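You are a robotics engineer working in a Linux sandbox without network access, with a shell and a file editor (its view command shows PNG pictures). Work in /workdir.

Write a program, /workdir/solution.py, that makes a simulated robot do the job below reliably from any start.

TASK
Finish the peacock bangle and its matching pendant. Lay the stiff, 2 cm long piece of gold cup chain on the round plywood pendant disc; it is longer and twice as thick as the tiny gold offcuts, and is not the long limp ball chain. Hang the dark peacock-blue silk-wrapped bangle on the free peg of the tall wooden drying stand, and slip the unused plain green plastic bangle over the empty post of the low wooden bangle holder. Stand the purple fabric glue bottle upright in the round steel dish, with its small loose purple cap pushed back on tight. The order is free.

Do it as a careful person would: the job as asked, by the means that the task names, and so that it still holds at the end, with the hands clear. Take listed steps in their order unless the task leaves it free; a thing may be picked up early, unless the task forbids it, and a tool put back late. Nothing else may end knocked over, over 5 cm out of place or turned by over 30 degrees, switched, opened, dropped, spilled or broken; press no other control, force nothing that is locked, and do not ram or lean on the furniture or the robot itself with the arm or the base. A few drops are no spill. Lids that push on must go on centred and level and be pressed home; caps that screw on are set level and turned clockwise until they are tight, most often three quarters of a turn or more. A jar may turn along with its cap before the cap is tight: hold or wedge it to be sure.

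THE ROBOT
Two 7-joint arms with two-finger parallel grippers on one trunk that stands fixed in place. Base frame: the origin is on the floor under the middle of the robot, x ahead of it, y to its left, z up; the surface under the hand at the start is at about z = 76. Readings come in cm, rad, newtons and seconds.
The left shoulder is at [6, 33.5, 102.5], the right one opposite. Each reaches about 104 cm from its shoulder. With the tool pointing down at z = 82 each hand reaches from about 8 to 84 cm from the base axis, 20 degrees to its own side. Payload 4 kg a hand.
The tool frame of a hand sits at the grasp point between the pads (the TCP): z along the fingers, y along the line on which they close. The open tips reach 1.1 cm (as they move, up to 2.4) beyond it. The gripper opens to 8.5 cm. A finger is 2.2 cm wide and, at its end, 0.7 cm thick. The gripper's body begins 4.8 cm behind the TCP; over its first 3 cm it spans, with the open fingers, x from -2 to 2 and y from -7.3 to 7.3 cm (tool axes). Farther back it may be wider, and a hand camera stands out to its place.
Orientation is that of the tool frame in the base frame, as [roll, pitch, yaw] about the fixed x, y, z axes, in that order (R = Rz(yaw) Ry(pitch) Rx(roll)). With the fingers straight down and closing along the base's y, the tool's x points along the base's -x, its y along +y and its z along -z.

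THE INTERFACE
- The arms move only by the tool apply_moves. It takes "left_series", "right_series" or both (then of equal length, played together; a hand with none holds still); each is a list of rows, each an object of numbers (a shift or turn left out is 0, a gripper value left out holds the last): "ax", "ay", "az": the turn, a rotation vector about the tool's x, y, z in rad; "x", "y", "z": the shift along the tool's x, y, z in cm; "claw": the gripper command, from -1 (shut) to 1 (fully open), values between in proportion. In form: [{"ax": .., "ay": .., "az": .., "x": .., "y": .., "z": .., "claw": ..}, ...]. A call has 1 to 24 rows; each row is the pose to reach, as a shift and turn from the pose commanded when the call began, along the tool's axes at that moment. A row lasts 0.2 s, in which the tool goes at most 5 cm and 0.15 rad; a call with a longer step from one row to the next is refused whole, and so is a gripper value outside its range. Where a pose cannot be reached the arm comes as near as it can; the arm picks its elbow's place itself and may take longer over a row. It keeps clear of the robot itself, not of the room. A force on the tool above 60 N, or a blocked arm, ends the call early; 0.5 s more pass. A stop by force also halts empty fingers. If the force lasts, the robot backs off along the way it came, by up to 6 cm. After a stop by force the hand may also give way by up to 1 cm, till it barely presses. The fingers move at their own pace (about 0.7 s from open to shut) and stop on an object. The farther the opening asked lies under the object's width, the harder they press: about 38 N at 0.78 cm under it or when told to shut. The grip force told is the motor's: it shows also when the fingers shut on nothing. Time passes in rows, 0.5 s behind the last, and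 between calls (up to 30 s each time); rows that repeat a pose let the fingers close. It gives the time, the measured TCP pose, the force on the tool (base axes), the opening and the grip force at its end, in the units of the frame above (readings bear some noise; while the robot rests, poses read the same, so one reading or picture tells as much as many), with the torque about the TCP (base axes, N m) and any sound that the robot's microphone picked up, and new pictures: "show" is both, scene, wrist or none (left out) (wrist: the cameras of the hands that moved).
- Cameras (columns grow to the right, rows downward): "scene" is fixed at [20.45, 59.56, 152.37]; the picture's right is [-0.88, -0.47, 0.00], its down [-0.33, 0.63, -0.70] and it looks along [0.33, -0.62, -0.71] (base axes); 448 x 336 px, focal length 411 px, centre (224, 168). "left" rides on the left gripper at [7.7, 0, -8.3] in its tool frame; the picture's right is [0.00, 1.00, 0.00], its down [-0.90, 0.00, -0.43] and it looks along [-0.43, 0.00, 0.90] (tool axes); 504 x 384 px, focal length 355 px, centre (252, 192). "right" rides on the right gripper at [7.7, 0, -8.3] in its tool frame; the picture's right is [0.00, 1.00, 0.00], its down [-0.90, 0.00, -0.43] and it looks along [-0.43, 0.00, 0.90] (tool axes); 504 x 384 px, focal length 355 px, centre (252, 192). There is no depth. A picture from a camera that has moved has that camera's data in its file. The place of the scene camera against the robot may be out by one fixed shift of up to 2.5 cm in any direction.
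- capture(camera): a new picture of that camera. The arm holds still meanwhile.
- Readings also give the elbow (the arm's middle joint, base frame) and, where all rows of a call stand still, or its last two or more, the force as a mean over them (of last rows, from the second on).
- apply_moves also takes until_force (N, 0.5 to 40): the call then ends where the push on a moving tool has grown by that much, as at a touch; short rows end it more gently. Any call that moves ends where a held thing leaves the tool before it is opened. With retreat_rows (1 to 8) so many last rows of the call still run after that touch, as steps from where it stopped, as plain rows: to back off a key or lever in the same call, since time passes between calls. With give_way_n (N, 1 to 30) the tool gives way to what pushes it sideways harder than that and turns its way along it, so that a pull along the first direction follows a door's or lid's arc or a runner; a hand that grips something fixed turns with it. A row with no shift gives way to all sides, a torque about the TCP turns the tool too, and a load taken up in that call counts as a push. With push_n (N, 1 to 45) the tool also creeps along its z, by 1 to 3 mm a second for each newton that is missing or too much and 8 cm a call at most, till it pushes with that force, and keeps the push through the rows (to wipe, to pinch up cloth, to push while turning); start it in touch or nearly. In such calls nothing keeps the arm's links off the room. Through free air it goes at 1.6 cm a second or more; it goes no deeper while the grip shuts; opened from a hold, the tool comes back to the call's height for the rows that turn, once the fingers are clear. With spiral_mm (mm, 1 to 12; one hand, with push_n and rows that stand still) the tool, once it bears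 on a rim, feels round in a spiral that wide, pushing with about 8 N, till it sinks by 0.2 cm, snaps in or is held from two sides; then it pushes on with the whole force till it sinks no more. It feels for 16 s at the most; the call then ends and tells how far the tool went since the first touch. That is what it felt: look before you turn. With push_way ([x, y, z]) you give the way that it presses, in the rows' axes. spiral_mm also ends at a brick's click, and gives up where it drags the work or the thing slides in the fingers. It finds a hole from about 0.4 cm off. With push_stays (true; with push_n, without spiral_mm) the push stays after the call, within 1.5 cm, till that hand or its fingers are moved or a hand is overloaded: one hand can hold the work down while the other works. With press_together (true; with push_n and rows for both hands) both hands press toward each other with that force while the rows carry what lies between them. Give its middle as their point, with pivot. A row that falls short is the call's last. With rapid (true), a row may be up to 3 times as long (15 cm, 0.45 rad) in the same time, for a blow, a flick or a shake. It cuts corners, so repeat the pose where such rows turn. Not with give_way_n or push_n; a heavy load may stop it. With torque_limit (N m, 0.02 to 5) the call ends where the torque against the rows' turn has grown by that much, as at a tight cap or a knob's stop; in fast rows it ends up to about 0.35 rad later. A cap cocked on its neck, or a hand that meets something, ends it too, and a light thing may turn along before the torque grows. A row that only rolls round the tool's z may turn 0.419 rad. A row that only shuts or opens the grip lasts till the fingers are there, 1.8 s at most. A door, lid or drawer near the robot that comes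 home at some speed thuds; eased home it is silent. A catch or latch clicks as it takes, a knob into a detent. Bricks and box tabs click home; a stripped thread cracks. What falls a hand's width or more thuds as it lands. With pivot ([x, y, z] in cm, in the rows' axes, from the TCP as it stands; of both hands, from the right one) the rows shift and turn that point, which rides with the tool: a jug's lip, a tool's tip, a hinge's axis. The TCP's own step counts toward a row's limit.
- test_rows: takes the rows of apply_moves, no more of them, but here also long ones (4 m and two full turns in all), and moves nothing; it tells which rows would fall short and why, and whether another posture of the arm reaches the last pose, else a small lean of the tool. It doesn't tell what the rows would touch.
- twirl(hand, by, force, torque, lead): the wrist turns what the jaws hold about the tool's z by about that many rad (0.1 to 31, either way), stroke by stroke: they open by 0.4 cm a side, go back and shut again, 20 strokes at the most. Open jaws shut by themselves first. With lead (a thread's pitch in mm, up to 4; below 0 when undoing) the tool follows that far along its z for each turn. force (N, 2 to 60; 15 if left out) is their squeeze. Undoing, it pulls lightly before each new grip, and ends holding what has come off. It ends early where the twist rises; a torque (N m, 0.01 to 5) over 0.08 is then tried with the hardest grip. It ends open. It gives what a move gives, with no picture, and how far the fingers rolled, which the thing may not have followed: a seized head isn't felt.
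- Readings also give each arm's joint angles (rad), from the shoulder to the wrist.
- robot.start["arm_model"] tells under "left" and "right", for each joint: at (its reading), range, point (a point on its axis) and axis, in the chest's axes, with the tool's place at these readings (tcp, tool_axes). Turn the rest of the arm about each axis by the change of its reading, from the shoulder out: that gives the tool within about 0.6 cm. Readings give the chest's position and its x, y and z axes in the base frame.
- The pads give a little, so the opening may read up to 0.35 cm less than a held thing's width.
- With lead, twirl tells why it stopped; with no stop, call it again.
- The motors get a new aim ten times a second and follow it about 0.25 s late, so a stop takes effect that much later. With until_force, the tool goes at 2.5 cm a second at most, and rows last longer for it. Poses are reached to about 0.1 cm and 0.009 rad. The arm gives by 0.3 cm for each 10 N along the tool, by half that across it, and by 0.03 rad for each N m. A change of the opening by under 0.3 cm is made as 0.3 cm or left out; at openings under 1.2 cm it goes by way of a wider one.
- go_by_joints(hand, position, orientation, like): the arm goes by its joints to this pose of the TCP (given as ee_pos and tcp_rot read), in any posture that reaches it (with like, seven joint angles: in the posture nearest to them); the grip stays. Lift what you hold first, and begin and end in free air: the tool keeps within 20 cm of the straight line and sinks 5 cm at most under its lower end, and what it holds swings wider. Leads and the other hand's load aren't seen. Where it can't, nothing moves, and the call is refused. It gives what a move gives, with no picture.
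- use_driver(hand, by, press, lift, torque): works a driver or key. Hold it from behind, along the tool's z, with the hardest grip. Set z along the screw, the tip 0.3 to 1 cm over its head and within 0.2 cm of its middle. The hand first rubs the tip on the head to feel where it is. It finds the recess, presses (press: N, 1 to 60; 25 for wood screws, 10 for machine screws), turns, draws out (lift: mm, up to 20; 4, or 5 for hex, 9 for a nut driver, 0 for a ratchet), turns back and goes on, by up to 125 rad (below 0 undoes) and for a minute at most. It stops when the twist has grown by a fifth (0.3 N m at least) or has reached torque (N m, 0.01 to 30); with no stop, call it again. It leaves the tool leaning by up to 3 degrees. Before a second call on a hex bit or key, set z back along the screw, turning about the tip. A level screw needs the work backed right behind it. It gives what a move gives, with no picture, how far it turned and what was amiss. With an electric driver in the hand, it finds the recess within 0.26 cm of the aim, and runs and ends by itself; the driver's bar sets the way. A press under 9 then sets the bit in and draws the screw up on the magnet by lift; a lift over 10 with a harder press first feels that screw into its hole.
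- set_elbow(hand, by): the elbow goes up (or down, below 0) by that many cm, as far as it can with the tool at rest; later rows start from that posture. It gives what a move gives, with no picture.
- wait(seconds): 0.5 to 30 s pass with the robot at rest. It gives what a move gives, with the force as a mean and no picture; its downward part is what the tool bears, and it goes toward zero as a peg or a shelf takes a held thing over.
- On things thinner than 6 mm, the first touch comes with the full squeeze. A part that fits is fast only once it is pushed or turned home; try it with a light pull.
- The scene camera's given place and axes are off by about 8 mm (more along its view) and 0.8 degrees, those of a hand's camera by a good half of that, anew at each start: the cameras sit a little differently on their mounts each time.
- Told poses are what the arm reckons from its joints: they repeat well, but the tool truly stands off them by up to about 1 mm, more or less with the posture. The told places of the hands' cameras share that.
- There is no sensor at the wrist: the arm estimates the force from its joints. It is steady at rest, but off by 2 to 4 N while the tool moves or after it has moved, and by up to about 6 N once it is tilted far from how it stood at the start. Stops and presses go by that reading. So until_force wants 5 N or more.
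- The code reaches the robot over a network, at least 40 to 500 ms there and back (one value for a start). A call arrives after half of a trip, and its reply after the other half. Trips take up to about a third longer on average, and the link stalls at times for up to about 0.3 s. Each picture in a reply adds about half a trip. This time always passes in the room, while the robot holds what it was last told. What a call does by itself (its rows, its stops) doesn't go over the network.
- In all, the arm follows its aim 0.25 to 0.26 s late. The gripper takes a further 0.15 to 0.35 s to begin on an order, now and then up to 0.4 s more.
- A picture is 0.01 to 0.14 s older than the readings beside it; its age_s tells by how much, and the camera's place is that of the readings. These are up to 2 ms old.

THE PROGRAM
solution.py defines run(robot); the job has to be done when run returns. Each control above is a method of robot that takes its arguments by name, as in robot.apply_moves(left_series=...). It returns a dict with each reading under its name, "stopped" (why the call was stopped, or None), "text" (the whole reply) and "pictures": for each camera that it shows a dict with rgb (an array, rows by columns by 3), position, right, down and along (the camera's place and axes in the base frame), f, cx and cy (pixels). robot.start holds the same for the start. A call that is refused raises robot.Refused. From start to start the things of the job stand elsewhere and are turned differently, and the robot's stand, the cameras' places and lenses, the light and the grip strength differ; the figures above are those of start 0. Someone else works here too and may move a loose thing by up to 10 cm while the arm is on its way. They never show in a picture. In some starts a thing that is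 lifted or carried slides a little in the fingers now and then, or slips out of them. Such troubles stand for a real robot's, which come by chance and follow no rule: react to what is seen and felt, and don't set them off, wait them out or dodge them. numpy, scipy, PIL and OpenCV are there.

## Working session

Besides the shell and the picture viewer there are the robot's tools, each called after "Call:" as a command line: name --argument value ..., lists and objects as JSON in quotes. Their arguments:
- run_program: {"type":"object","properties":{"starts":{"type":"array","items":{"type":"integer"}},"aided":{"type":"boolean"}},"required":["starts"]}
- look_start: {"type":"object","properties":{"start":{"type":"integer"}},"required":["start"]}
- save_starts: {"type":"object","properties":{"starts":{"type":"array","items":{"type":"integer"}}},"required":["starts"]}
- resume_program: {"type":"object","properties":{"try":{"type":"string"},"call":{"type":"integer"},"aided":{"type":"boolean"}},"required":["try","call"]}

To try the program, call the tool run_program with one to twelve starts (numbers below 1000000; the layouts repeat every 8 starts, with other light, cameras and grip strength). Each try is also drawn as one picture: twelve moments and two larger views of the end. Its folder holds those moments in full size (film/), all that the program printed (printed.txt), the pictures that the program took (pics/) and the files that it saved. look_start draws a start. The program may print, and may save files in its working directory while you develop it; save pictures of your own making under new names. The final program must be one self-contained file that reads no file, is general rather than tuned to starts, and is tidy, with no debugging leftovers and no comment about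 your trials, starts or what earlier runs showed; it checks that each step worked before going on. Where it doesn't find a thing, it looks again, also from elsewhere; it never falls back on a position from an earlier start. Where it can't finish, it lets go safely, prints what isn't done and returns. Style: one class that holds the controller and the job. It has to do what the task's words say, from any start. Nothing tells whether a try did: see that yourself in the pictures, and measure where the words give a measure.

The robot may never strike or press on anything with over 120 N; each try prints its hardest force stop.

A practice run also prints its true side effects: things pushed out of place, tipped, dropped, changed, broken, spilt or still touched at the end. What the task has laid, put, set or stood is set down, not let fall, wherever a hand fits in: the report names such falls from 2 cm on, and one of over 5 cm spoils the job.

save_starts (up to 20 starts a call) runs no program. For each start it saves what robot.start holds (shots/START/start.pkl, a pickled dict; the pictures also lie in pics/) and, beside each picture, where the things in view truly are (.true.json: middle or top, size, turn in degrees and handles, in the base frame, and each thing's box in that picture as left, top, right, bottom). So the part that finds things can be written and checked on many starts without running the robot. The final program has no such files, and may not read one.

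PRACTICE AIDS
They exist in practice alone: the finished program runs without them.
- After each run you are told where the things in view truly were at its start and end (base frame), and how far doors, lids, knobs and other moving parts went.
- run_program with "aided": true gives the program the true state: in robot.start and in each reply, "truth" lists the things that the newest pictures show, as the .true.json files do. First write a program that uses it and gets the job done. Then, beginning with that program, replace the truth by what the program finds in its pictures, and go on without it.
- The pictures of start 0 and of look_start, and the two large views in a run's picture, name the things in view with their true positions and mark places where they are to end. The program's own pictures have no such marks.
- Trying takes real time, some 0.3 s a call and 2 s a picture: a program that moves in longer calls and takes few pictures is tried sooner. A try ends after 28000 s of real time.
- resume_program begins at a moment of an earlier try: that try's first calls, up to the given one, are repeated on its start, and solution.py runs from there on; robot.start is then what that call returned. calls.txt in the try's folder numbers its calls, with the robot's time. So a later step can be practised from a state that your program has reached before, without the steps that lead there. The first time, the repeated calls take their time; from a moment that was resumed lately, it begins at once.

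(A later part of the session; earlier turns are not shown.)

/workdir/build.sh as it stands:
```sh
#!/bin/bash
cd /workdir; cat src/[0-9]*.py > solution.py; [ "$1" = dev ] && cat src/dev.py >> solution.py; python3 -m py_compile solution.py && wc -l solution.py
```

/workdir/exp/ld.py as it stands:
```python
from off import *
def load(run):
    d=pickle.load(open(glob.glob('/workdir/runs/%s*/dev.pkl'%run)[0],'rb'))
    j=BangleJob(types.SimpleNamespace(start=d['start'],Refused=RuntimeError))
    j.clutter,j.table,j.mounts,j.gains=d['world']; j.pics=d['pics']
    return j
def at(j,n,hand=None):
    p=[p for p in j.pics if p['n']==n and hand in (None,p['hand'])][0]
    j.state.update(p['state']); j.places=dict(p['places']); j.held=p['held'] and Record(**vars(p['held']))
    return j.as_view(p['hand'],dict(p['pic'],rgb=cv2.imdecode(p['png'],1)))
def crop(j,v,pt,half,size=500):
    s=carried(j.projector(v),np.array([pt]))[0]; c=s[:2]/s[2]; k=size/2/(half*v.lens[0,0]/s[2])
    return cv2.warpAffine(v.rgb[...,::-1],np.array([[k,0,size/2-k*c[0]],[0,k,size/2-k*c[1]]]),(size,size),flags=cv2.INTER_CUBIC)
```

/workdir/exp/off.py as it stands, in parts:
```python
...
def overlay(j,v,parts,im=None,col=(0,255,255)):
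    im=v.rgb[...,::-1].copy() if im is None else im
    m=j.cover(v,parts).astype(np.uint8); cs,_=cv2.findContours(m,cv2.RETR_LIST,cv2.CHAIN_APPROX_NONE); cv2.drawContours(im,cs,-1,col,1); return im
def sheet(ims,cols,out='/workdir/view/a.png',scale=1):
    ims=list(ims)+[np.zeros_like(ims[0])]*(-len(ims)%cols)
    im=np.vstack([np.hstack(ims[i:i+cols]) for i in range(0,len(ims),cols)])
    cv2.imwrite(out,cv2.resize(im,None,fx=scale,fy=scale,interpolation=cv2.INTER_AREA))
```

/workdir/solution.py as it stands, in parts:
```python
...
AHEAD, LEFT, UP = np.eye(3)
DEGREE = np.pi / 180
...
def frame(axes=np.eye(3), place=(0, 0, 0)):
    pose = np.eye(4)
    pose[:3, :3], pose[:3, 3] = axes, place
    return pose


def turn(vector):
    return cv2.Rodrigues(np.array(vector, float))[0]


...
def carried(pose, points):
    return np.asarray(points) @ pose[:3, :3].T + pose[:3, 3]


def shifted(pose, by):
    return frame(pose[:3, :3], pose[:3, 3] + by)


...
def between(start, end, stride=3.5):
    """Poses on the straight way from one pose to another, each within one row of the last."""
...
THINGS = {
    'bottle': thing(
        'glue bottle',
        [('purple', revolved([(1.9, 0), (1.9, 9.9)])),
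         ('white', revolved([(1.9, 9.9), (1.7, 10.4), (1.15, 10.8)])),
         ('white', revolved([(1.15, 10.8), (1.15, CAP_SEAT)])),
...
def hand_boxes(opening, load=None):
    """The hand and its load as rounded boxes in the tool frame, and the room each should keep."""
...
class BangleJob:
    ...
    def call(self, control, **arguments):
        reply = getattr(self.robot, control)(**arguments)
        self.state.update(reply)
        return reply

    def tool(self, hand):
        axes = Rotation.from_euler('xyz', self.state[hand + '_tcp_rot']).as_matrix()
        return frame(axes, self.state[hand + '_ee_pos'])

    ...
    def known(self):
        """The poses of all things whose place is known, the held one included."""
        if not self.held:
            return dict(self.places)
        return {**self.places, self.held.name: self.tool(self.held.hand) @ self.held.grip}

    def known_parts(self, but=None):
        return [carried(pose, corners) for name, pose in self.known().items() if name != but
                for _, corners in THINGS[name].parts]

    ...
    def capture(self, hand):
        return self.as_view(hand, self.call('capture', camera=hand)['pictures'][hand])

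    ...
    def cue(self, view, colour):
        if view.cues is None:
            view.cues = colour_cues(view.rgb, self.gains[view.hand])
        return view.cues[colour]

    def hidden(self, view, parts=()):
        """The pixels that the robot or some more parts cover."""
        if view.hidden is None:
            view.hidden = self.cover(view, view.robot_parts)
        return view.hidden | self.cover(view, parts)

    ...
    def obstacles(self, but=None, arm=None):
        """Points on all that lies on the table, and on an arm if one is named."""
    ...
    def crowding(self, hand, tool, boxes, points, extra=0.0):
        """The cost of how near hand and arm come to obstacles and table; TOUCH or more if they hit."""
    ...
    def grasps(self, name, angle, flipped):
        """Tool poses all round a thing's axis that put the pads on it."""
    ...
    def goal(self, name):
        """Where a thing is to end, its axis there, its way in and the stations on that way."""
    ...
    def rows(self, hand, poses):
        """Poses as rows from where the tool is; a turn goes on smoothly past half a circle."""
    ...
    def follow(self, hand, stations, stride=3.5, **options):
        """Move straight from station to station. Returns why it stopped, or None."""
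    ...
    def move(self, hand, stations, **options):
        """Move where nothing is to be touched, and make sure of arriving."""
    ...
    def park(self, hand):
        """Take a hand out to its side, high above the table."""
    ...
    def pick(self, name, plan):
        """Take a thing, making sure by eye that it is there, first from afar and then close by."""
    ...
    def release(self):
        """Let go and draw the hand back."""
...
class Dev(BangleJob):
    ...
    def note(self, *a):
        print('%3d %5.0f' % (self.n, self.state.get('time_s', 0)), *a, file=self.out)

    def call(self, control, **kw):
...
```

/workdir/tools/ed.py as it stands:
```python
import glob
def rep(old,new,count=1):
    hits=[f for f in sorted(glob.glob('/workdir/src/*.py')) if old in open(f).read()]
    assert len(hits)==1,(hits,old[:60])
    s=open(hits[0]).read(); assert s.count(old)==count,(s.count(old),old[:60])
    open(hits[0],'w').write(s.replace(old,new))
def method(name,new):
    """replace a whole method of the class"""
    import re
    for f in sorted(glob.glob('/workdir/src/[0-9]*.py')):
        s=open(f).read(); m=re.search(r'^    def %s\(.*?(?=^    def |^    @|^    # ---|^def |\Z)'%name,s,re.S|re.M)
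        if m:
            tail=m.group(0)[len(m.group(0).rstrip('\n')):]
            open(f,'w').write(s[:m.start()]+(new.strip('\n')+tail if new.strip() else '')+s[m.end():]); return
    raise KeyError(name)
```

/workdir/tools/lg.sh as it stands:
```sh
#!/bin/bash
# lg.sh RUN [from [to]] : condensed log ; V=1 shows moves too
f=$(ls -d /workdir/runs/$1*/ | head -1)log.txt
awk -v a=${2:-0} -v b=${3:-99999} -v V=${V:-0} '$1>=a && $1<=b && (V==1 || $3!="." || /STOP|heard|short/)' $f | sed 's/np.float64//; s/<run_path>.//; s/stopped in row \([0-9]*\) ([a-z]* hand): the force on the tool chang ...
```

```bash
cd /workdir; tools/lg.sh 011 60 | grep -v 'v0.00' | head -130
```

```text
 60 92 CAL table 76.04
 60 92 FIT bottle [68.39 -4.62 77.94] ax [-1. -0.06 0.] d [0. 0. 0.] 0deg m0.90 v1.00 c0.10
 60 92 FIT cap [52.13 -3.93 77.54] ax [0. 0. 1.] d [0. 0. 0.] 0deg m0.79 v1.00 c0.00
 60 92 FIT green [73.65 -10.42 76.64] ax [0. 0. 1.] d [0. 0. 0.] 0deg m0.91 v1.00 c0.03
 60 92 FIT peacock [75.18 9.28 76.69] ax [0. 0. 1.] d [0. 0. 0.] 0deg m0.69 v1.00 c0.11
 60 92 FIT stand [50.88 -30.11 84.79] ax [1. -0. 0.] d [0. 0. 0.] 0deg m0.94 v0.81 c0.05
 60 92 FIT holder [52.07 25.96 80.59] ax [1. 0. 0.] d [0. 0. 0.] 0deg m0.97 v0.95 c0.02
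 60 92 FIT dish [91. -20.37 78.09] ax [0. 0. 1.] d [0. 0. 0.] 0deg m0.93 v0.90 c0.05
 60 92 FIT disc [38.8 14.12 76.19] ax [0. 0. 1.] d [0. 0. 0.] 0deg m0.95 v0.99 c0.05
 60 92 FIT chain [38.7 -6.23 76.21] ax [-0.69 0.72 0.] d [0. 0. 0.] 0deg m0.76 v1.00 c0.00
 60 92 PLAN bottle ('right', (1.8))
 60 92 == pick bottle
 65 110 FIT bottle [68.28 -4.7 77.94] ax [-1. -0.06 0.] d [-0.11 -0.08 0.] 0deg m0.88 v1.00 c0.01
 68 115 FIT bottle [68.08 -4.68 77.94] ax [-1. -0.07 0.] d [-0.21 0.02 0.] 1deg m0.91 v0.82 c0.01
 70 118 == lift 
 72 120 FIT bottle hand [68.17 -4.65 81.8] ax [-1. -0.06 0.04] d [0.1 0. 0.15] 2deg m0.88 v0.83 c0.06
 72 120 == put bottle
 81 139 FIT bottle hand [91.02 -20.3 88.54] ax [0.03 -0.02 1.] d [-0.04 0. -0.01] 2deg m0.84 v0.72 c0.13
 81 139 FIT dish [90.94 -20.1 78.09] ax [0. 0. 1.] d [-0.05 0.27 0.] 0deg m0.89 v0.63 c0.06
 82 141 == bring_in bottle
 84 146 . r 11 {'until_force': 5} [89.81 -19.41 84.3] hd-30 t57f w3.84 g39.0 F [0 -1 4] q [0.5 1.2 0.2 0.9 1. 0.7 1.4] STOP r10 touch
 86 146 FIT bottle hand [91.12 -20.17 83.99] ax [-0.02 0.01 1.] d [-0.05 -0. 0.12] 2deg m0.77 v0.49 c0.12
 86 146 == release 
 91 152 FIT bottle [91.06 -20.04 84.02] ax [-0.06 0.02 1.] d [-0.06 0.13 0.03] 2deg m0.93 v0.59 c0.43
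 91 152 PLAN cap ('right', (0.5))
 91 152 == pick cap
 99 175 FIT cap [51.98 -4. 77.54] ax [0. 0. 1.] d [-0.15 -0.07 0.] 0deg m0.89 v1.00 c0.00
102 180 FIT cap [51.94 -4.03 77.54] ax [0. 0. 1.] d [-0.05 -0.03 0.] 0deg m0.88 v1.00 c0.02
104 183 == lift 
106 185 FIT cap hand [51.96 -4.02 81.68] ax [-0.07 -0. 1.] d [0.05 0.01 -0.07] 4deg m0.80 v0.77 c0.00
106 185 == put cap
114 202 FIT cap hand [90.51 -19.97 93.79] ax [-0.03 0.02 1.] d [-0.08 0.01 0.08] 1deg m0.80 v0.48 c0.25
114 202 FIT bottle [91.05 -20.16 84.02] ax [-0.06 0.02 1.] d [-0. -0.12 0.] 0deg m0.93 v0.46 c0.20
117 204 FIT cap hand [90.46 -20. 94.04] ax [-0.06 0.02 1.] d [-0. 0.01 0.01] 0deg m0.79 v0.47 c0.23
117 204 FIT bottle [90.99 -20.08 84.02] ax [-0.06 0.02 1.] d [-0.06 0.08 0.] 0deg m0.94 v0.46 c0.20
118 206 == bring_in cap
120 211 . r 10 {'until_force': 5} [89.31 -20.39 92.06] hd14 t56 w1.16 g38.3 F [0 2 4] q [-0. 0.9 -0.2 1.3 -0.4 -0. 0.7] STOP r9 touch
121 213 . r 6 {'push_n': 16} [89.59 -20.28 91.9] hd13 t57 w1.16 g39.1 F [-2 2 15] q [-0. 0.9 -0.3 1.3 -0.4 -0.1 0.7] heard: snap
121 213 == release 
123 216 SETBACK Setback: the right hand fell short
125 219 PLAN green ('right', (0.4))
125 219 == pick green
132 235 FIT green [73.57 -10.38 76.64] ax [0. 0. 1.] d [-0.08 0.04 0.] 0deg m0.88 v1.00 c0.00
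135 240 FIT green [73.47 -10.4 76.64] ax [0. 0. 1.] d [-0.1 -0.02 0.] 0deg m0.85 v0.95 c0.00
137 244 == lift 
139 246 FIT green hand [73.45 -10.42 80.74] ax [-0.06 -0.01 1.] d [0.1 0.01 -0.1] 4deg m0.81 v0.90 c0.03
139 246 == put green
147 262 FIT green hand [47.42 25.89 87.85] ax [0.01 0.03 1.] d [-0.01 0. 0.16] 2deg m0.76 v0.93 c0.00
147 262 FIT holder [51.92 26.08 80.59] ax [1. 0.01 0.] d [-0.16 0.12 0.] 0deg m0.98 v0.83 c0.01
148 264 == bring_in green
150 271 == release 
155 276 FIT green [47.49 25.97 77.82] ax [-0.01 -0.03 1.] d [0.1 -0.04 -0.33] 2deg m0.53 v0.84 c0.00
155 276 PLAN peacock ('left', (1.4))
155 276 == pick peacock
163 301 FIT peacock [75.2 9.23 76.69] ax [0. 0. 1.] d [0.02 -0.05 0.] 0deg m0.75 v1.00 c0.07
166 306 FIT peacock [75.12 9.26 76.69] ax [0. 0. 1.] d [-0.08 0.03 0.] 0deg m0.67 v0.73 c0.04
168 309 == lift 
170 310 FIT peacock hand [74.93 9.37 80.32] ax [-0.15 0.03 0.99] d [-0.3 -0.01 0.04] 9deg m0.60 v0.60 c0.04
170 310 == put peacock
179 328 FIT peacock hand [41.9 -35.5 100.13] ax [-1. -0.02 -0.01] d [-0.07 0. -0.] 1deg m0.38 v0.68 c0.59
179 328 == look_round 
192 354 FIT chain [38.41 -5.93 76.21] ax [-0.66 0.75 0.] d [-0.29 0.3 0.] 0deg m0.59 v0.69 c0.00
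192 354 FIT stand [51.01 -30.08 84.79] ax [1. -0.01 0.] d [0. 0. 0.] 0deg m0.85 v1.00 c0.10
202 370 FIT peacock hand [42.02 -35.56 100.28] ax [-1. 0.02 0.01] d [-0. 0.01 0.05] 1deg m0.37 v0.73 c0.60
202 370 FIT stand [51.22 -29.85 84.79] ax [1. -0.01 0.] d [0.21 0.24 0.] 0deg m0.88 v0.07 c0.03
202 370 == look_round 
215 396 FIT chain [38.58 -6.16 76.21] ax [-0.63 0.78 0.] d [-0.12 0.07 0.] 0deg m0.59 v0.87 c0.00
215 396 FIT stand [51.02 -30.09 84.79] ax [1. -0. 0.] d [0. 0. 0.] 0deg m0.85 v1.00 c0.10
225 412 FIT peacock hand [42.05 -35.59 100.24] ax [-1. -0. -0.] d [-0.01 0. 0.05] 0deg m0.38 v0.69 c0.58
225 412 FIT stand [51.19 -29.95 84.79] ax [1. -0. 0.] d [0.18 0.14 0.] 0deg m0.89 v0.07 c0.03
225 412 == look_round 
238 438 FIT chain [38.46 -6.06 76.21] ax [-0.68 0.73 0.] d [-0.24 0.18 0.] 0deg m0.58 v0.78 c0.00
238 438 FIT stand [51.03 -30.06 84.79] ax [1. -0. 0.] d [0. 0. 0.] 0deg m0.85 v1.00 c0.10
248 453 FIT peacock hand [42.04 -35.41 100.21] ax [-1. 0.01 -0.] d [-0.1 0. -0.11] 1deg m0.30 v0.79 c0.62
248 453 FIT stand [51.03 -29.9 84.79] ax [1. -0.02 0.] d [0. 0.16 0.] 0deg m0.75 v0.83 c0.20
251 456 FIT peacock hand [41.86 -35.19 91.22] ax [-1. 0.02 -0.] d [0.05 0. -0.05] 0deg m0.37 v0.74 c0.28
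251 456 FIT stand [51.02 -29.97 84.79] ax [1. -0.03 0.] d [-0.01 -0.07 0.] 0deg m0.61 v0.41 c0.17
252 458 == bring_in peacock
254 465 . l 11 {'until_force': 5} [47.06 -35.74 90.3] hd-36 t90 w5.85 g2.7 F [2 0 0] q [1.5 1.2 0.3 1.5 -0.8 -1. 1.6] STOP r10 touch
254 465 SETBACK Setback: it met something short of its place
256 469 == put peacock
267 488 FIT peacock hand [42.06 -34.61 100.38] ax [-1. 0.02 -0.] d [-0.61 0.02 -0.28] 1deg m0.41 v0.67 c0.55
267 488 FIT stand [51.26 -29.95 84.79] ax [1. -0. 0.] d [0.24 0.02 0.] 0deg m0.90 v0.07 c0.03
267 488 == look_round 
280 515 FIT chain [38.35 -5.9 76.21] ax [-0.59 0.81 0.] d [-0.34 0.33 0.] 0deg m0.58 v0.81 c0.01
280 515 FIT stand [51.01 -30.07 84.79] ax [1. -0. 0.] d [0. 0. 0.] 0deg m0.85 v1.00 c0.10
290 532 FIT peacock hand [41.8 -35.64 100.26] ax [-1. -0.05 0.01] d [0.17 -0.01 -0.09] 3deg m0.46 v0.58 c0.51
290 532 FIT stand [51.21 -29.86 84.79] ax [1. -0.01 0.] d [0.2 0.22 0.] 0deg m0.88 v0.08 c0.03
290 532 == look_round 
303 558 FIT chain [38.52 -6.12 76.21] ax [-0.67 0.74 0.] d [-0.17 0.11 0.] 0deg m0.61 v0.73 c0.00
303 558 FIT stand [50.98 -30.06 84.79] ax [1. -0. 0.] d [0. 0. 0.] 0deg m0.85 v1.00 c0.11
309 566 TEST right right hand would fall short: row 20 (row 20: joint 6 at its end (1 is at the shoulder); short by 0.5 cm and 0.035 rad; another posture of the arm reach
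311 568 REFUSED go_by_joints it found no way there; nothing moved
311 568 SETBACK Refused: it found no way there; nothing moved
312 570 == put peacock
316 573 TEST right right hand would fall short: row 20 (row 20: joint 6 at its end (1 is at the shoulder); short by 0.5 cm and 0.035 rad; another posture of the arm reach
318 574 REFUSED go_by_joints it found no way there; nothing moved
318 574 SETBACK Refused: it found no way there; nothing moved
319 576 == put peacock
323 579 TEST right right hand would fall short: row 20 (row 20: joint 6 at its end (1 is at the shoulder); short by 0.5 cm and 0.035 rad; another posture of the arm reach
325 581 REFUSED go_by_joints it found no way there; nothing moved
325 581 SETBACK Refused: it found no way there; nothing moved
326 583 == put peacock
330 586 TEST right right hand would fall short: row 20 (row 20: joint 6 at its end (1 is at the shoulder); short by 0.5 cm and 0.035 rad; another posture of the arm reach
332 588 REFUSED go_by_joints it found no way there; nothing moved
332 588 SETBACK Refused: it found no way there; nothing moved
333 590 == set_aside 
337 604 . l 21 {'until_force': 5} [58.57 -0.34 78.84] hd-32 t38 w5.88 g3.6 F [0 2 0] q [0.2 0.9 -0.5 1.9 -0.9 -0.4 1.1] STOP r20 touch
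337 604 == release 
339 607 PLAN chain ('left', (0.2))
339 607 == pick chain
343 614 FIT chain [38.72 -6.26 76.21] ax [-0.69 0.72 0.] d [0.03 -0.03 0.] 0deg m0.87 v1.00 c0.00
346 620 FIT chain [38.75 -6.31 76.21] ax [-0.68 0.73 0.] d [0.02 -0.04 0.] 0deg m0.85 v1.00 c0.03
348 623 . l 8 {'until_force': 5} [38.75 -6.32 78.45] hd43 t0 w1.63 g0.1 F [2 0 1] q [0.4 0.9 -0.8 1.6 -2.4 -0.9 2.5] STOP r5 touch
349 624 == lift 
350 626 == put chain
353 629 FIT disc [38.83 14.09 76.19] ax [0. 0. 1.] d [0.02 -0.03 0.] 0deg m0.90 v1.00 c0.08
354 631 == bring_in chain
356 637 . l 11 {'until_force': 5} [38.8 14.04 78.72] hd-68 t0 w0.37 g33.9 F [-1 1 1] q [0. 0.7 -0.7 2.1 -2.4 -0.7 2.4] STOP r8 touch
356 637 == release 
360 642 FIT chain [38.86 14.17 76.48] ax [-0.86 0.5 -0.] d [0.08 0.13 0.] 0deg m0.62 v1.00 c0.00
360 642 PLAN peacock ('left', (1.5))
360 642 == pick peacock
364 654 FIT peacock [58.38 -0.24 76.55] ax [0. 0. 1.] d [0.4 -0.15 0.] 0deg m0.74 v1.00 c0.00
367 659 FIT peacock [58.34 -0.14 76.55] ax [0. 0. 1.] d [-0.04 0.09 0.] 0deg m0.55 v0.73 c0.00
369 662 == lift 
371 664 FIT peacock hand [58.2 0. 80.22] ax [-0.14 0.11 0.98] d [-0.3 0.01 0.08] 10deg m0.64 v0.60 c0.01
371 664 == put peacock
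380 682 FIT peacock hand [41.76 -35.59 100.2] ax [-1. -0.07 0.02] d [0.08 0.01 -0.18] 4deg m0.44 v0.61 c0.55
380 682 FIT stand [51.25 -29.92 84.79] ax [1. 0. 0.] d [0.27 0.14 0.] 0deg m0.90 v0.07 c0.03
```

View /workdir/runs/011_start8/film.png

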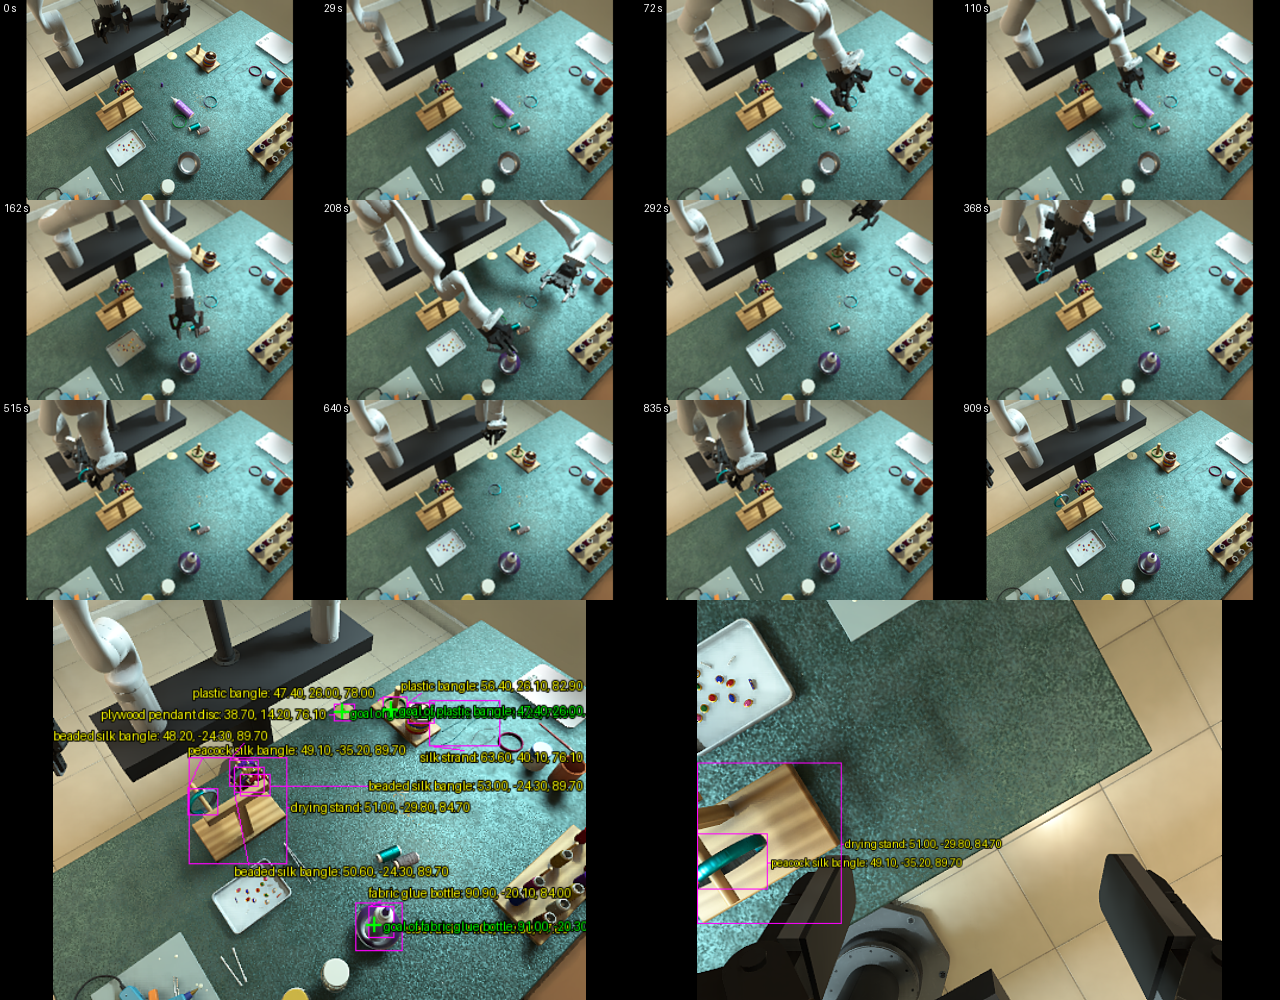

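```bash
cd /workdir/exp; python3 - <<'EOF'
from ld import *
j=load('011')
G=lambda i:np.clip(255*(i/255.)**.7,0,255).astype(np.uint8)
ims=[]
for n,c in ((132,(72,-9,76.6)),(135,(72,-9,76.6)),(139,(73,-10,80)),(147,(47.5,26,87.8))):
    v=at(j,n); ims.append(G(crop(j,v,c,5,378)))
top=np.hstack(ims)
F=lambda n:cv2.imread(glob.glob('../runs/011_start8/fits/%s*'%n)[0])
im=np.vstack([top,np.hstack([F('178_peacock'),F('179_peacock'),F('251_stand')]),np.hstack([F('250_stand'),F('201_stand'),F('114_bottle')])])
cv2.imwrite('../view/a.png',im)
EOF
V=1 ../tools/lg.sh 011 120 124;  V=1 ../tools/lg.sh 011 168 179
```

```text
120 211 . r 10 {'until_force': 5} [89.31 -20.39 92.06] hd14 t56 w1.16 g38.3 F [0 2 4] q [-0. 0.9 -0.2 1.3 -0.4 -0. 0.7] STOP r9 touch
121 213 . r 6 {'push_n': 16} [89.59 -20.28 91.9] hd13 t57 w1.16 g39.1 F [-2 2 15] q [-0. 0.9 -0.3 1.3 -0.4 -0.1 0.7] heard: snap
121 213 == release 
122 214 . r 1 [89.63 -20.37 91.83] hd14 t57 w3.03 g0.0 F [1 2 3] q [-0. 0.9 -0.3 1.3 -0.4 -0.1 0.7] 
123 216 . r 7 [82.14 -22.11 95.57] hd14 t56 w3.03 g0.0 F [1 0 2] q [-0.1 0.8 -0.3 1.6 -0.4 -0.1 0.6] 
123 216 SETBACK Setback: the right hand fell short
168 309 . l 1 [74.68 9.4 78.73] hd-13 t42 w5.85 g4.5 F [0 0 3] q [0.3 0.9 -0.2 1.6 -0.9 -0.2 0.9] 
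168 309 == lift 
169 310 . l 5 [74.67 9.41 82.59] hd-13 t42 w5.85 g3.4 F [-1 0 0] q [0.4 0.9 0. 1.6 -1. -0.1 1.] 
170 310 FIT peacock hand [74.93 9.37 80.32] ax [-0.15 0.03 0.99] d [-0.3 -0.01 0.04] 9deg m0.60 v0.60 c0.04
170 310 == put peacock
172 316 . l 21 [53.62 -17.57 103.34] hd-29 t70 w5.85 g3.5 F [2 1 2] q [1.3 0.6 0.4 1.9 -0.7 -0.5 1.2] 
173 320 . l 13 [39.58 -35.63 100.1] hd-34 t90 w5.85 g3.5 F [2 0 -1] q [1.6 1. 0.3 1.6 -1. -1. 1.9] 
174 320 . r 1 [42.11 -55.97 112.25] hd-31 t20 w8.30 g0.1 F [0 0 1] q [0.5 -0. 1.1 1.7 -0. 1.1 0.1] 
176 326 . r 21 [46.44 -29.57 115.33] hd-120 t35f w8.30 g0.0 F [1 -2 1] q [0.7 0.6 0.6 1. 0.2 2. 1.] 
177 328 . r 6 [46.3 -29.62 101.51] hd-120 t35f w8.30 g0.1 F [1 0 2] q [0.7 0.6 0.6 1.4 0.1 1.6 0.9] 
179 328 FIT peacock hand [41.9 -35.5 100.13] ax [-1. -0.02 -0.01] d [-0.07 0. -0.] 1deg m0.38 v0.68 c0.59
179 328 FIT stand [50.88 -30.11 84.79] ax [1. -0. 0.] d [0. 0. 0.] 0deg m0.00 v0.00 c0.00
179 328 == look_round 
```

View /workdir/view/a.png

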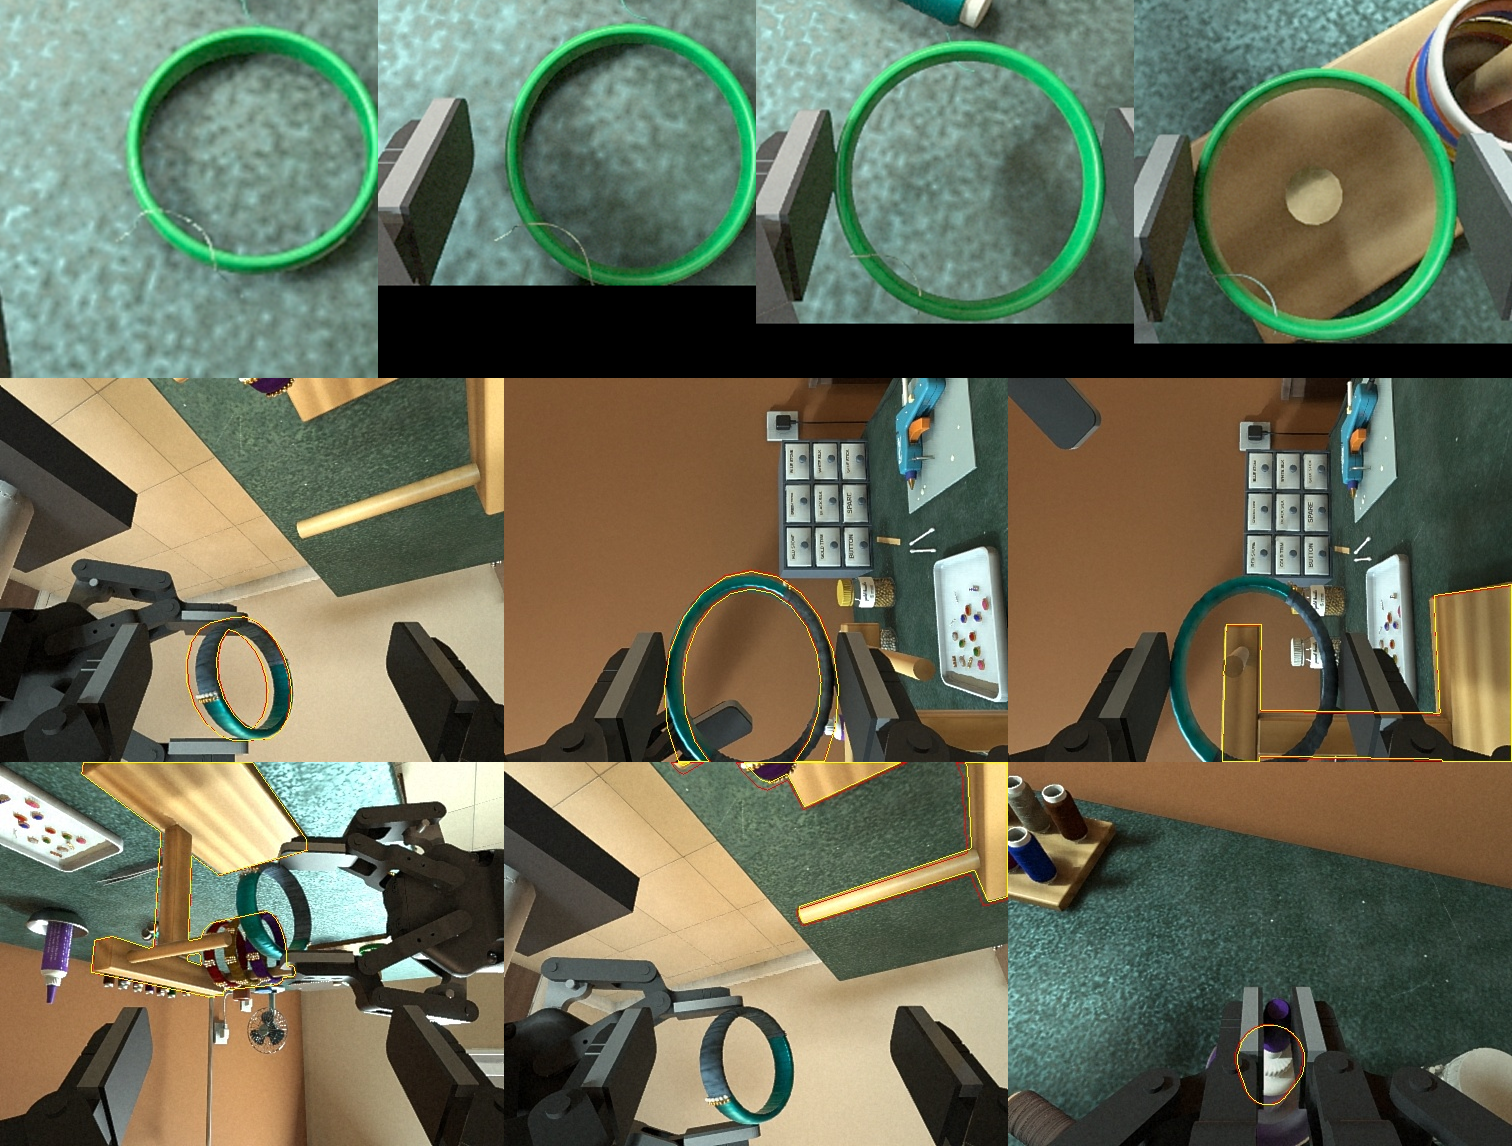

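```bash
cd /workdir; sed -n '119,124p' runs/011_start8/calls.txt | cut -c1-200
cat > src/resume.py <<'EOF'


def revive(robot, run, n):
    """A Dev job with the knowledge that a logged try had at (or just before) its call n."""
    np.set_printoptions(precision=2, suppress=True, linewidth=200)
    import glob
    d = pickle.load(open(glob.glob('/workdir/runs/%s*/dev.pkl' % run)[0], 'rb'))
    now = dict(robot.start)

    class R:
        start = d['start']
        def __getattr__(s, k): return getattr(robot, k)
    j = Dev(R()); j.clutter, j.table, j.mounts, j.gains = d['world']
    p = [p for p in d['pics'] if p['n'] <= n][-1]
    j.state.update(p['state']); j.state.update(now); j.places = dict(p['places']); j.held = p['held']; j.surveys = 1; j.n = n
    return j


def finish(j):
    pickle.dump(dict(pics=j.pics, start=j.robot.start, world=(j.clutter, j.table, j.mounts, j.gains)), open('dev.pkl', 'wb'))
EOF
cat > exp/x1.py <<'EOF'


def run(robot):
    j = revive(robot, '011', 120)
    try:
        h = 'right'
        way = j.goal('cap').way
        j.follow(h, [shifted(j.tool(h), -0.2 * way)])
        r = j.call('apply_moves', right_series=j.rows(h, between(j.tool(h), shifted(j.tool(h), 1.4 * way), 0.06)), until_force=17)
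        print(r['text'][:900])
        j.call('wait', seconds=1); print(j.tool(h)[:3, 3], j.state['right_ft_force'])
        j.capped = True
        j.release(); j.places.pop('cap'); j.park('left')
        ring = j.places['green']; c = ring[:3, 3]
        w = np.array([np.cos(157 * DEGREE), np.sin(157 * DEGREE), 0])
        g = min((t for _, t in j.grasps('green', 27, False)), key=lambda t: t[:3, 2] @ w)
        j.pick('green', Record(hand=h, grasp=g))
        T = j.tool(h); spot = c + 3.2 * w
        j.move(h, [shifted(T, 1.5 * UP)], stride=1); j.capture(h)
        for phi in (15, 30, 40, 50, 58):
            R = turn(np.cross(UP, w) * phi * DEGREE)
            P = frame(R, spot - R @ spot) @ T
            P = shifted(P, 1.5 * UP)
            while j.crowding(h, P, hand_boxes(6.8), j.obstacles()) > 3: P = shifted(P, 0.3 * UP)
            j.move(h, [P], stride=1); j.call('wait', seconds=0.5); j.capture(h); j.note('phi', phi, carried(j.known()['green'] @ np.linalg.inv(ring), spot))
        j.move(h, [shifted(T, 4 * UP)]); j.capture(h)
        j.move(h, [shifted(T, 4 * UP - 5 * w * 0 + 6 * w + 3 * LEFT)]); j.capture(h)
    finally:
        finish(j)
EOF
./build.sh dev; cat src/resume.py exp/x1.py >> solution.py
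```

```text
119 208.4 s apply_moves
120 210.8 s apply_moves
121 212.7 s apply_moves
122 214.4 s apply_moves
123 216.5 s apply_moves
124 218.2 s wait
1412 solution.py
```

Call:
resume_program --try "011_start8" --call 120

```text
start 8: the program ran to its end; ended at 269 s after 38 calls; force stops 0; side effects: bangle green is still touched; picture: runs/012_start8/film.png
truly, at the start (base frame, cm): gold cup chain middle [38.6, -6.3, 76.2], turned -48.0 degrees; plywood pendant disc middle [38.7, 14.1, 76.1], turned 116.0 degrees; peacock silk bangle middle [75.1, 9.2, 76.6], turned -90.0 degrees; drying peg top [50.0, -35.5, 92.7], turned -90.0 degrees; plastic bangle middle [73.6, -10.4, 76.6], turned -90.0 degrees; front bangle post top [47.4, 26.0, 77.4], turned -90.0 degrees; fabric glue bottle middle [68.2, -4.7, 77.9], turned 94.0 degrees; steel dish middle [91.0, -20.3, 77.6], turned 58.0 degrees; beaded silk bangle middle [48.2, -24.5, 89.7], turned -90.0 degrees; beaded silk bangle middle [50.6, -24.5, 89.7], turned -90.0 degrees; beaded silk bangle middle [53.0, -24.5, 89.7], turned -90.0 degrees; plastic bangle middle [56.5, 26.1, 82.9], turned -18.0 degrees; glue cap middle [52.0, -4.0, 77.5], turned -90.0 degrees; plastic bangle middle [56.7, 25.9, 81.7], turned -36.0 degrees; plastic bangle middle [56.6, 26.1, 80.5], turned -54.0 degrees; plastic bangle middle [56.4, 25.8, 79.3], turned -72.0 degrees
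truly, at the end (base frame, cm): gold cup chain middle [38.6, -6.3, 76.2], turned -48.0 degrees; plywood pendant disc middle [38.7, 14.1, 76.1], turned 116.0 degrees; peacock silk bangle middle [75.1, 9.2, 76.6], turned -90.0 degrees; drying peg top [50.0, -35.5, 92.7], turned -90.0 degrees; plastic bangle middle [68.1, -5.1, 80.5], turned -90.0 degrees; front bangle post top [47.4, 26.0, 77.4], turned -90.0 degrees; fabric glue bottle middle [91.0, -20.1, 84.0], turned -135.0 degrees; steel dish middle [91.1, -20.3, 77.6], turned 58.0 degrees; thread wisp middle [70.0, -9.0, 76.0]; thread scrap middle [77.8, -9.1, 76.0]; gold ball chain middle [72.3, 5.1, 76.1]; silk thread spool middle [80.3, -7.0, 77.4], turned 166.0 degrees; silver thread end middle [79.2, 0.3, 76.0]; pearl bead chain middle [67.9, 7.4, 76.1]; gold chain offcut middle [77.2, 4.6, 76.1], turned -90.0 degrees; green stone strip middle [78.1, 4.3, 76.1], turned -164.0 degrees
truly, parts that move: tweezer leg turns from 0 (shut) to 5 (open) degrees: -0 at the start, -0 to -0 on the way, -0 at the end
time_s: 217.7
left_ee_pos: [83.69, 5.94, 98.28]
left_tcp_rot: [-0.478, -1.566, 2.318]
left_ft_force: [2.3, -0.5, 1.9]
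left_wrist_torque: [0.19, 0.24, -0.51]
left_opening: 8.53
left_grasp_force: 0.1
left_joint angles: [0.037, 1.358, 0.281, 0.663, -1.923, 1.466, 2.0]
left_elbow: [47.19, 32.1, 111.2]
right_ee_pos: [89.53, -20.34, 91.91]
right_tcp_rot: [3.073, -0.991, 0.318]
right_ft_force: [-1.4, 1.0, 11.8]
right_wrist_torque: [-0.03, 0.29, -0.19]
right_opening: 1.16
right_grasp_force: 38.4
right_joint angles: [-0.016, 0.948, -0.25, 1.285, -0.396, -0.063, 0.667]
right_elbow: [40.0, -34.12, 127.2]
right joints allow a turn about the tool's z of: [6.109, -5.934]
chest position: [-0.03, 0.01, 102.49]
chest axes: [[1.0, 0.0, 0.0003], [0.0, 1.0, -0.0001], [-0.0003, 0.0001, 1.0]]
heard: snap
[ 89.54 -20.33  91.9 ] [-1.3, 1.0, 11.7]
```

```bash
cd /workdir/exp; V=1 ../tools/lg.sh 012 | grep -v ' wait' | cut -c1-130; python3 - <<'EOF'
from ld import *
j=load('012')
G=lambda i:np.clip(255*(i/255.)**.7,0,255).astype(np.uint8)
ims=[]
for p in j.pics[1:]:
    v=at(j,p['n']); ims.append(G(v.rgb[100:,70:430,::-1]))
sheet(ims,3,scale=1.35)
EOF
```

```text
121 212 . r 3 [89.3 -20.31 92.22] hd14 t56 w1.16 g39.4 F [0 1 2] q [0. 0.9 -0.2 1.3 -0.4 -0. 0.7] 
122 218 . r 24 {'until_force': 17} [89.53 -20.34 91.91] hd14 t57 w1.16 g38.4 F [-1 1 12] q [-0. 0.9 -0.2 1.3 -0.4 -0.1 0.7] heard:
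123 219 == release 
124 221 . r 1 [89.56 -20.35 91.81] hd14 t57 w3.03 g0.2 F [0 0 2] q [-0. 0.9 -0.3 1.3 -0.4 -0.1 0.7] 
125 223 . r 7 [82.12 -22.14 95.88] hd14 t56 w3.03 g0.1 F [2 1 2] q [-0.1 0.8 -0.3 1.6 -0.4 -0.1 0.6] 
127 228 . l 21 [60.84 33.44 111.99] hd-59 t40 w8.53 g0.1 F [-1 0 2] q [0.1 0.5 0.8 1.3 -1. 1.6 1.] 
128 232 . l 17 [42.03 55.99 112.07] hd30 t20 w8.53 g0.0 F [2 0 0] q [0.7 -0. 1.3 1.7 -0. 1.1 0.1] 
128 232 == pick green
129 234 . r 1 [82.13 -22.14 95.87] hd14 t56 w8.36 g0.1 F [1 1 3] q [-0.1 0.8 -0.3 1.6 -0.4 -0.1 0.6] 
131 239 . r 20 [70.21 -8.46 86.38] hd-30 t27 w8.36 g0.1 F [0 0 2] q [1. 1.1 1. 1.2 -0.5 0.9 -0.7] 
132 239 FIT green [73.57 -10.43 76.64] ax [0. 0. 1.] d [-0.09 -0.01 0.] 0deg m0.90 v1.00 c0.00
133 241 . r 4 [71.71 -9.36 82.82] hd-30 t27 w8.36 g0.1 F [-1 1 2] q [0.9 1.1 0.9 1.2 -0.6 0.9 -0.7] 
134 244 . r 12 {'until_force': 10} [73.61 -10.52 78.43] hd-30 t27 w8.36 g0.0 F [1 0 3] q [0.9 1.2 0.9 1.1 -0.6 0.8 -0.7] 
135 244 FIT green [73.54 -10.38 76.64] ax [0. 0. 1.] d [-0.03 0.05 0.] 0deg m0.85 v0.97 c0.01
136 245 . r 3 [73.68 -10.4 78.35] hd-30 t27 w8.36 g0.1 F [1 0 3] q [0.9 1.2 0.9 1.1 -0.6 0.8 -0.7] 
137 247 . r 1 [73.73 -10.42 78.47] hd-29 t27 w6.77 g38.2 F [1 0 5] q [0.9 1.2 0.9 1.1 -0.6 0.8 -0.7] 
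138 249 . r 4 [73.66 -10.44 79.93] hd-29 t27 w6.77 g38.6 F [-1 -1 1] q [0.9 1.2 0.9 1.1 -0.6 0.8 -0.7] 
140 251 . r 5 [73.23 -10.14 80.75] hd-28 t42 w6.77 g39.5 F [0 -1 2] q [1.1 1.2 1.1 1.3 -0.6 0.6 -0.8] 
142 252 phi 15 [75.36 -12.74 79.66]
143 254 . r 5 [72.47 -9.89 81.36] hd-26 t57 w6.77 g39.0 F [0 0 3] q [1.2 1.4 1.2 1.5 -0.6 0.4 -1.] 
145 255 phi 30 [74.77 -12.55 81.05]
146 257 . r 4 [71.92 -9.69 81.58] hd-26 t67 w6.77 g38.6 F [0 0 4] q [1.4 1.6 1.3 1.5 -0.6 0.3 -1.1] 
148 258 phi 40 [74.24 -12.36 81.87]
149 260 . r 4 [71.4 -9.42 81.85] hd-26 t77 w6.77 g38.4 F [0 -1 5] q [1.4 1.8 1.5 1.5 -0.6 0.4 -1.3] 
151 261 phi 50 [73.63 -12.06 82.67]
152 263 . r 4 [70.85 -9.19 81.8] hd-26 t85 w6.77 g38.8 F [0 0 6] q [1.5 2. 1.6 1.5 -0.6 0.4 -1.5] 
154 264 phi 58 [72.94 -11.77 83.05]
155 267 . r 11 [73.7 -10.42 82.54] hd-29 t27 w6.77 g38.7 F [0 0 1] q [0.9 1.1 0.9 1.1 -0.6 0.9 -0.7] 
157 269 . r 5 [68.23 -5.09 82.41] hd-29 t27 w6.77 g38.2 F [1 -1 0] q [1. 1.1 1. 1.2 -0.6 0.9 -0.8] 
```

View /workdir/view/a.png

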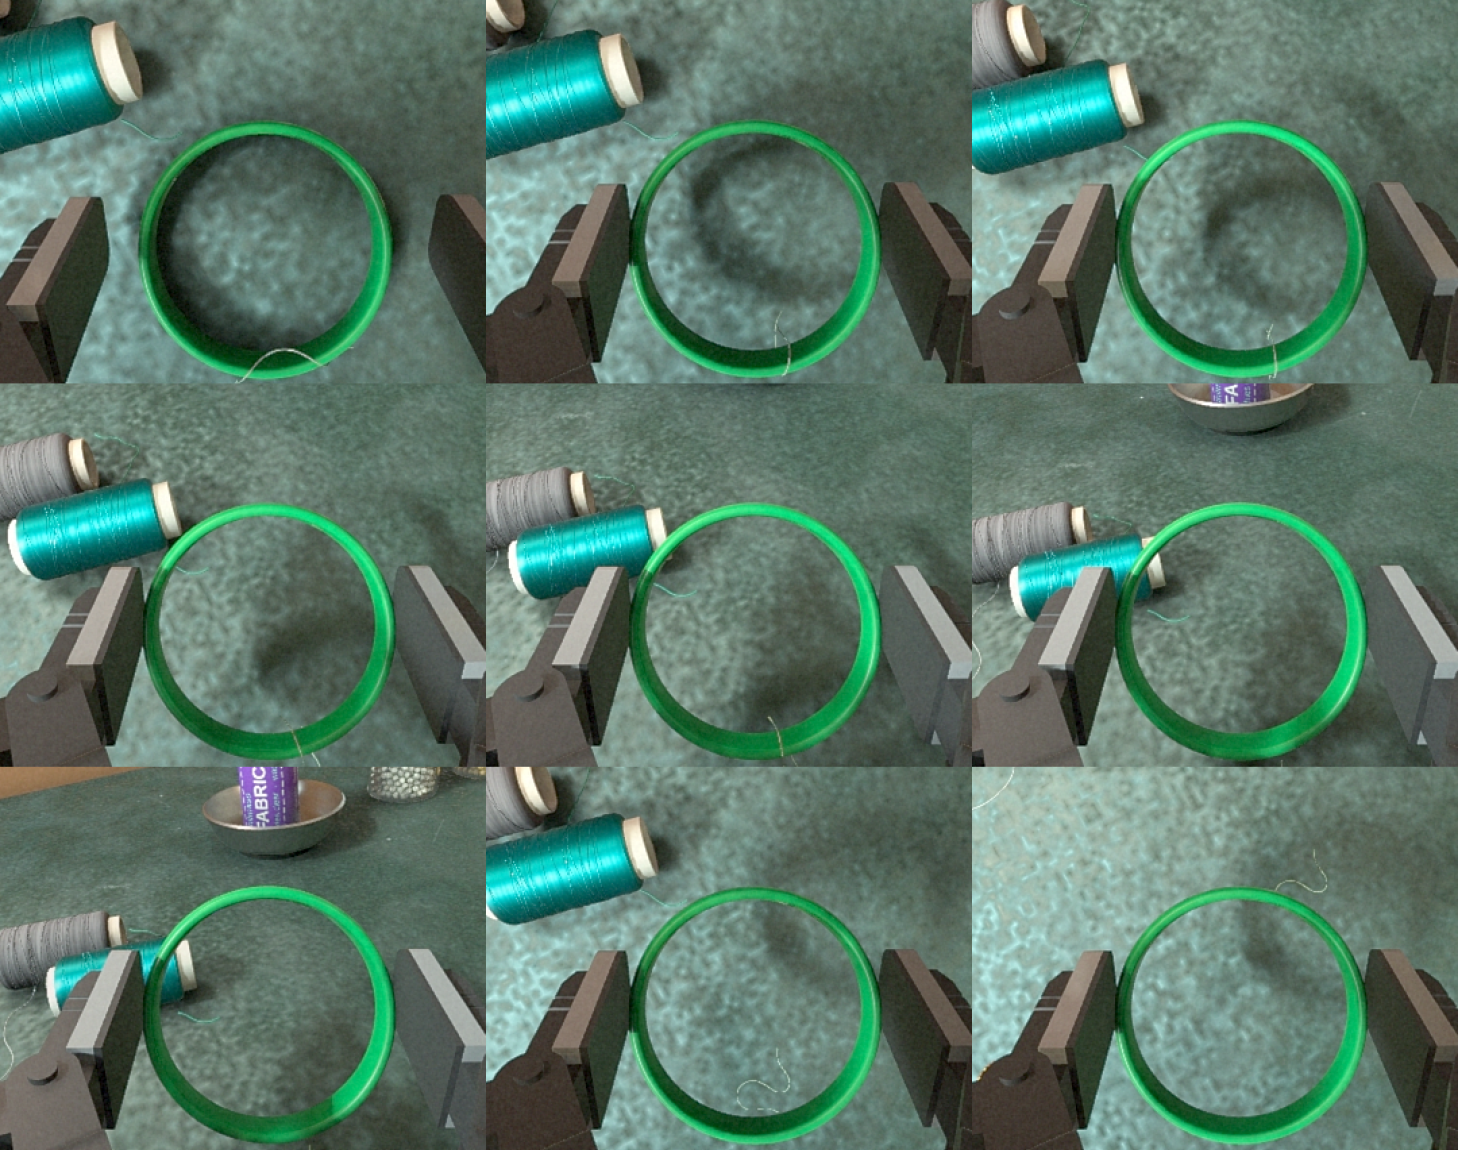

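```bash
cd /workdir
cd exp; python3 - <<'EOF'
from ld import *
j=load('011')
ims=[]
at(j,99); P=j.places['bottle']
for n in (90,91,113,116):
    v=at(j,n); j.places['bottle']=P
    im=overlay(j,v,[carried(P,p) for _,p in THINGS['bottle'].parts]); c=v.rgb; v.rgb=im[...,::-1]
    ims.append(crop(j,v,(91,-20,86),11,380)); 
    v.rgb=(np.dstack([j.cue(v,'purple'),j.cue(v,'white'),j.hidden(v,j.known_parts(but='bottle'))*.6])*255).astype(np.uint8); ims.append(crop(j,v,(91,-20,86),11,380))
sheet(ims,4)
EOF
```

```text
(no output)
```

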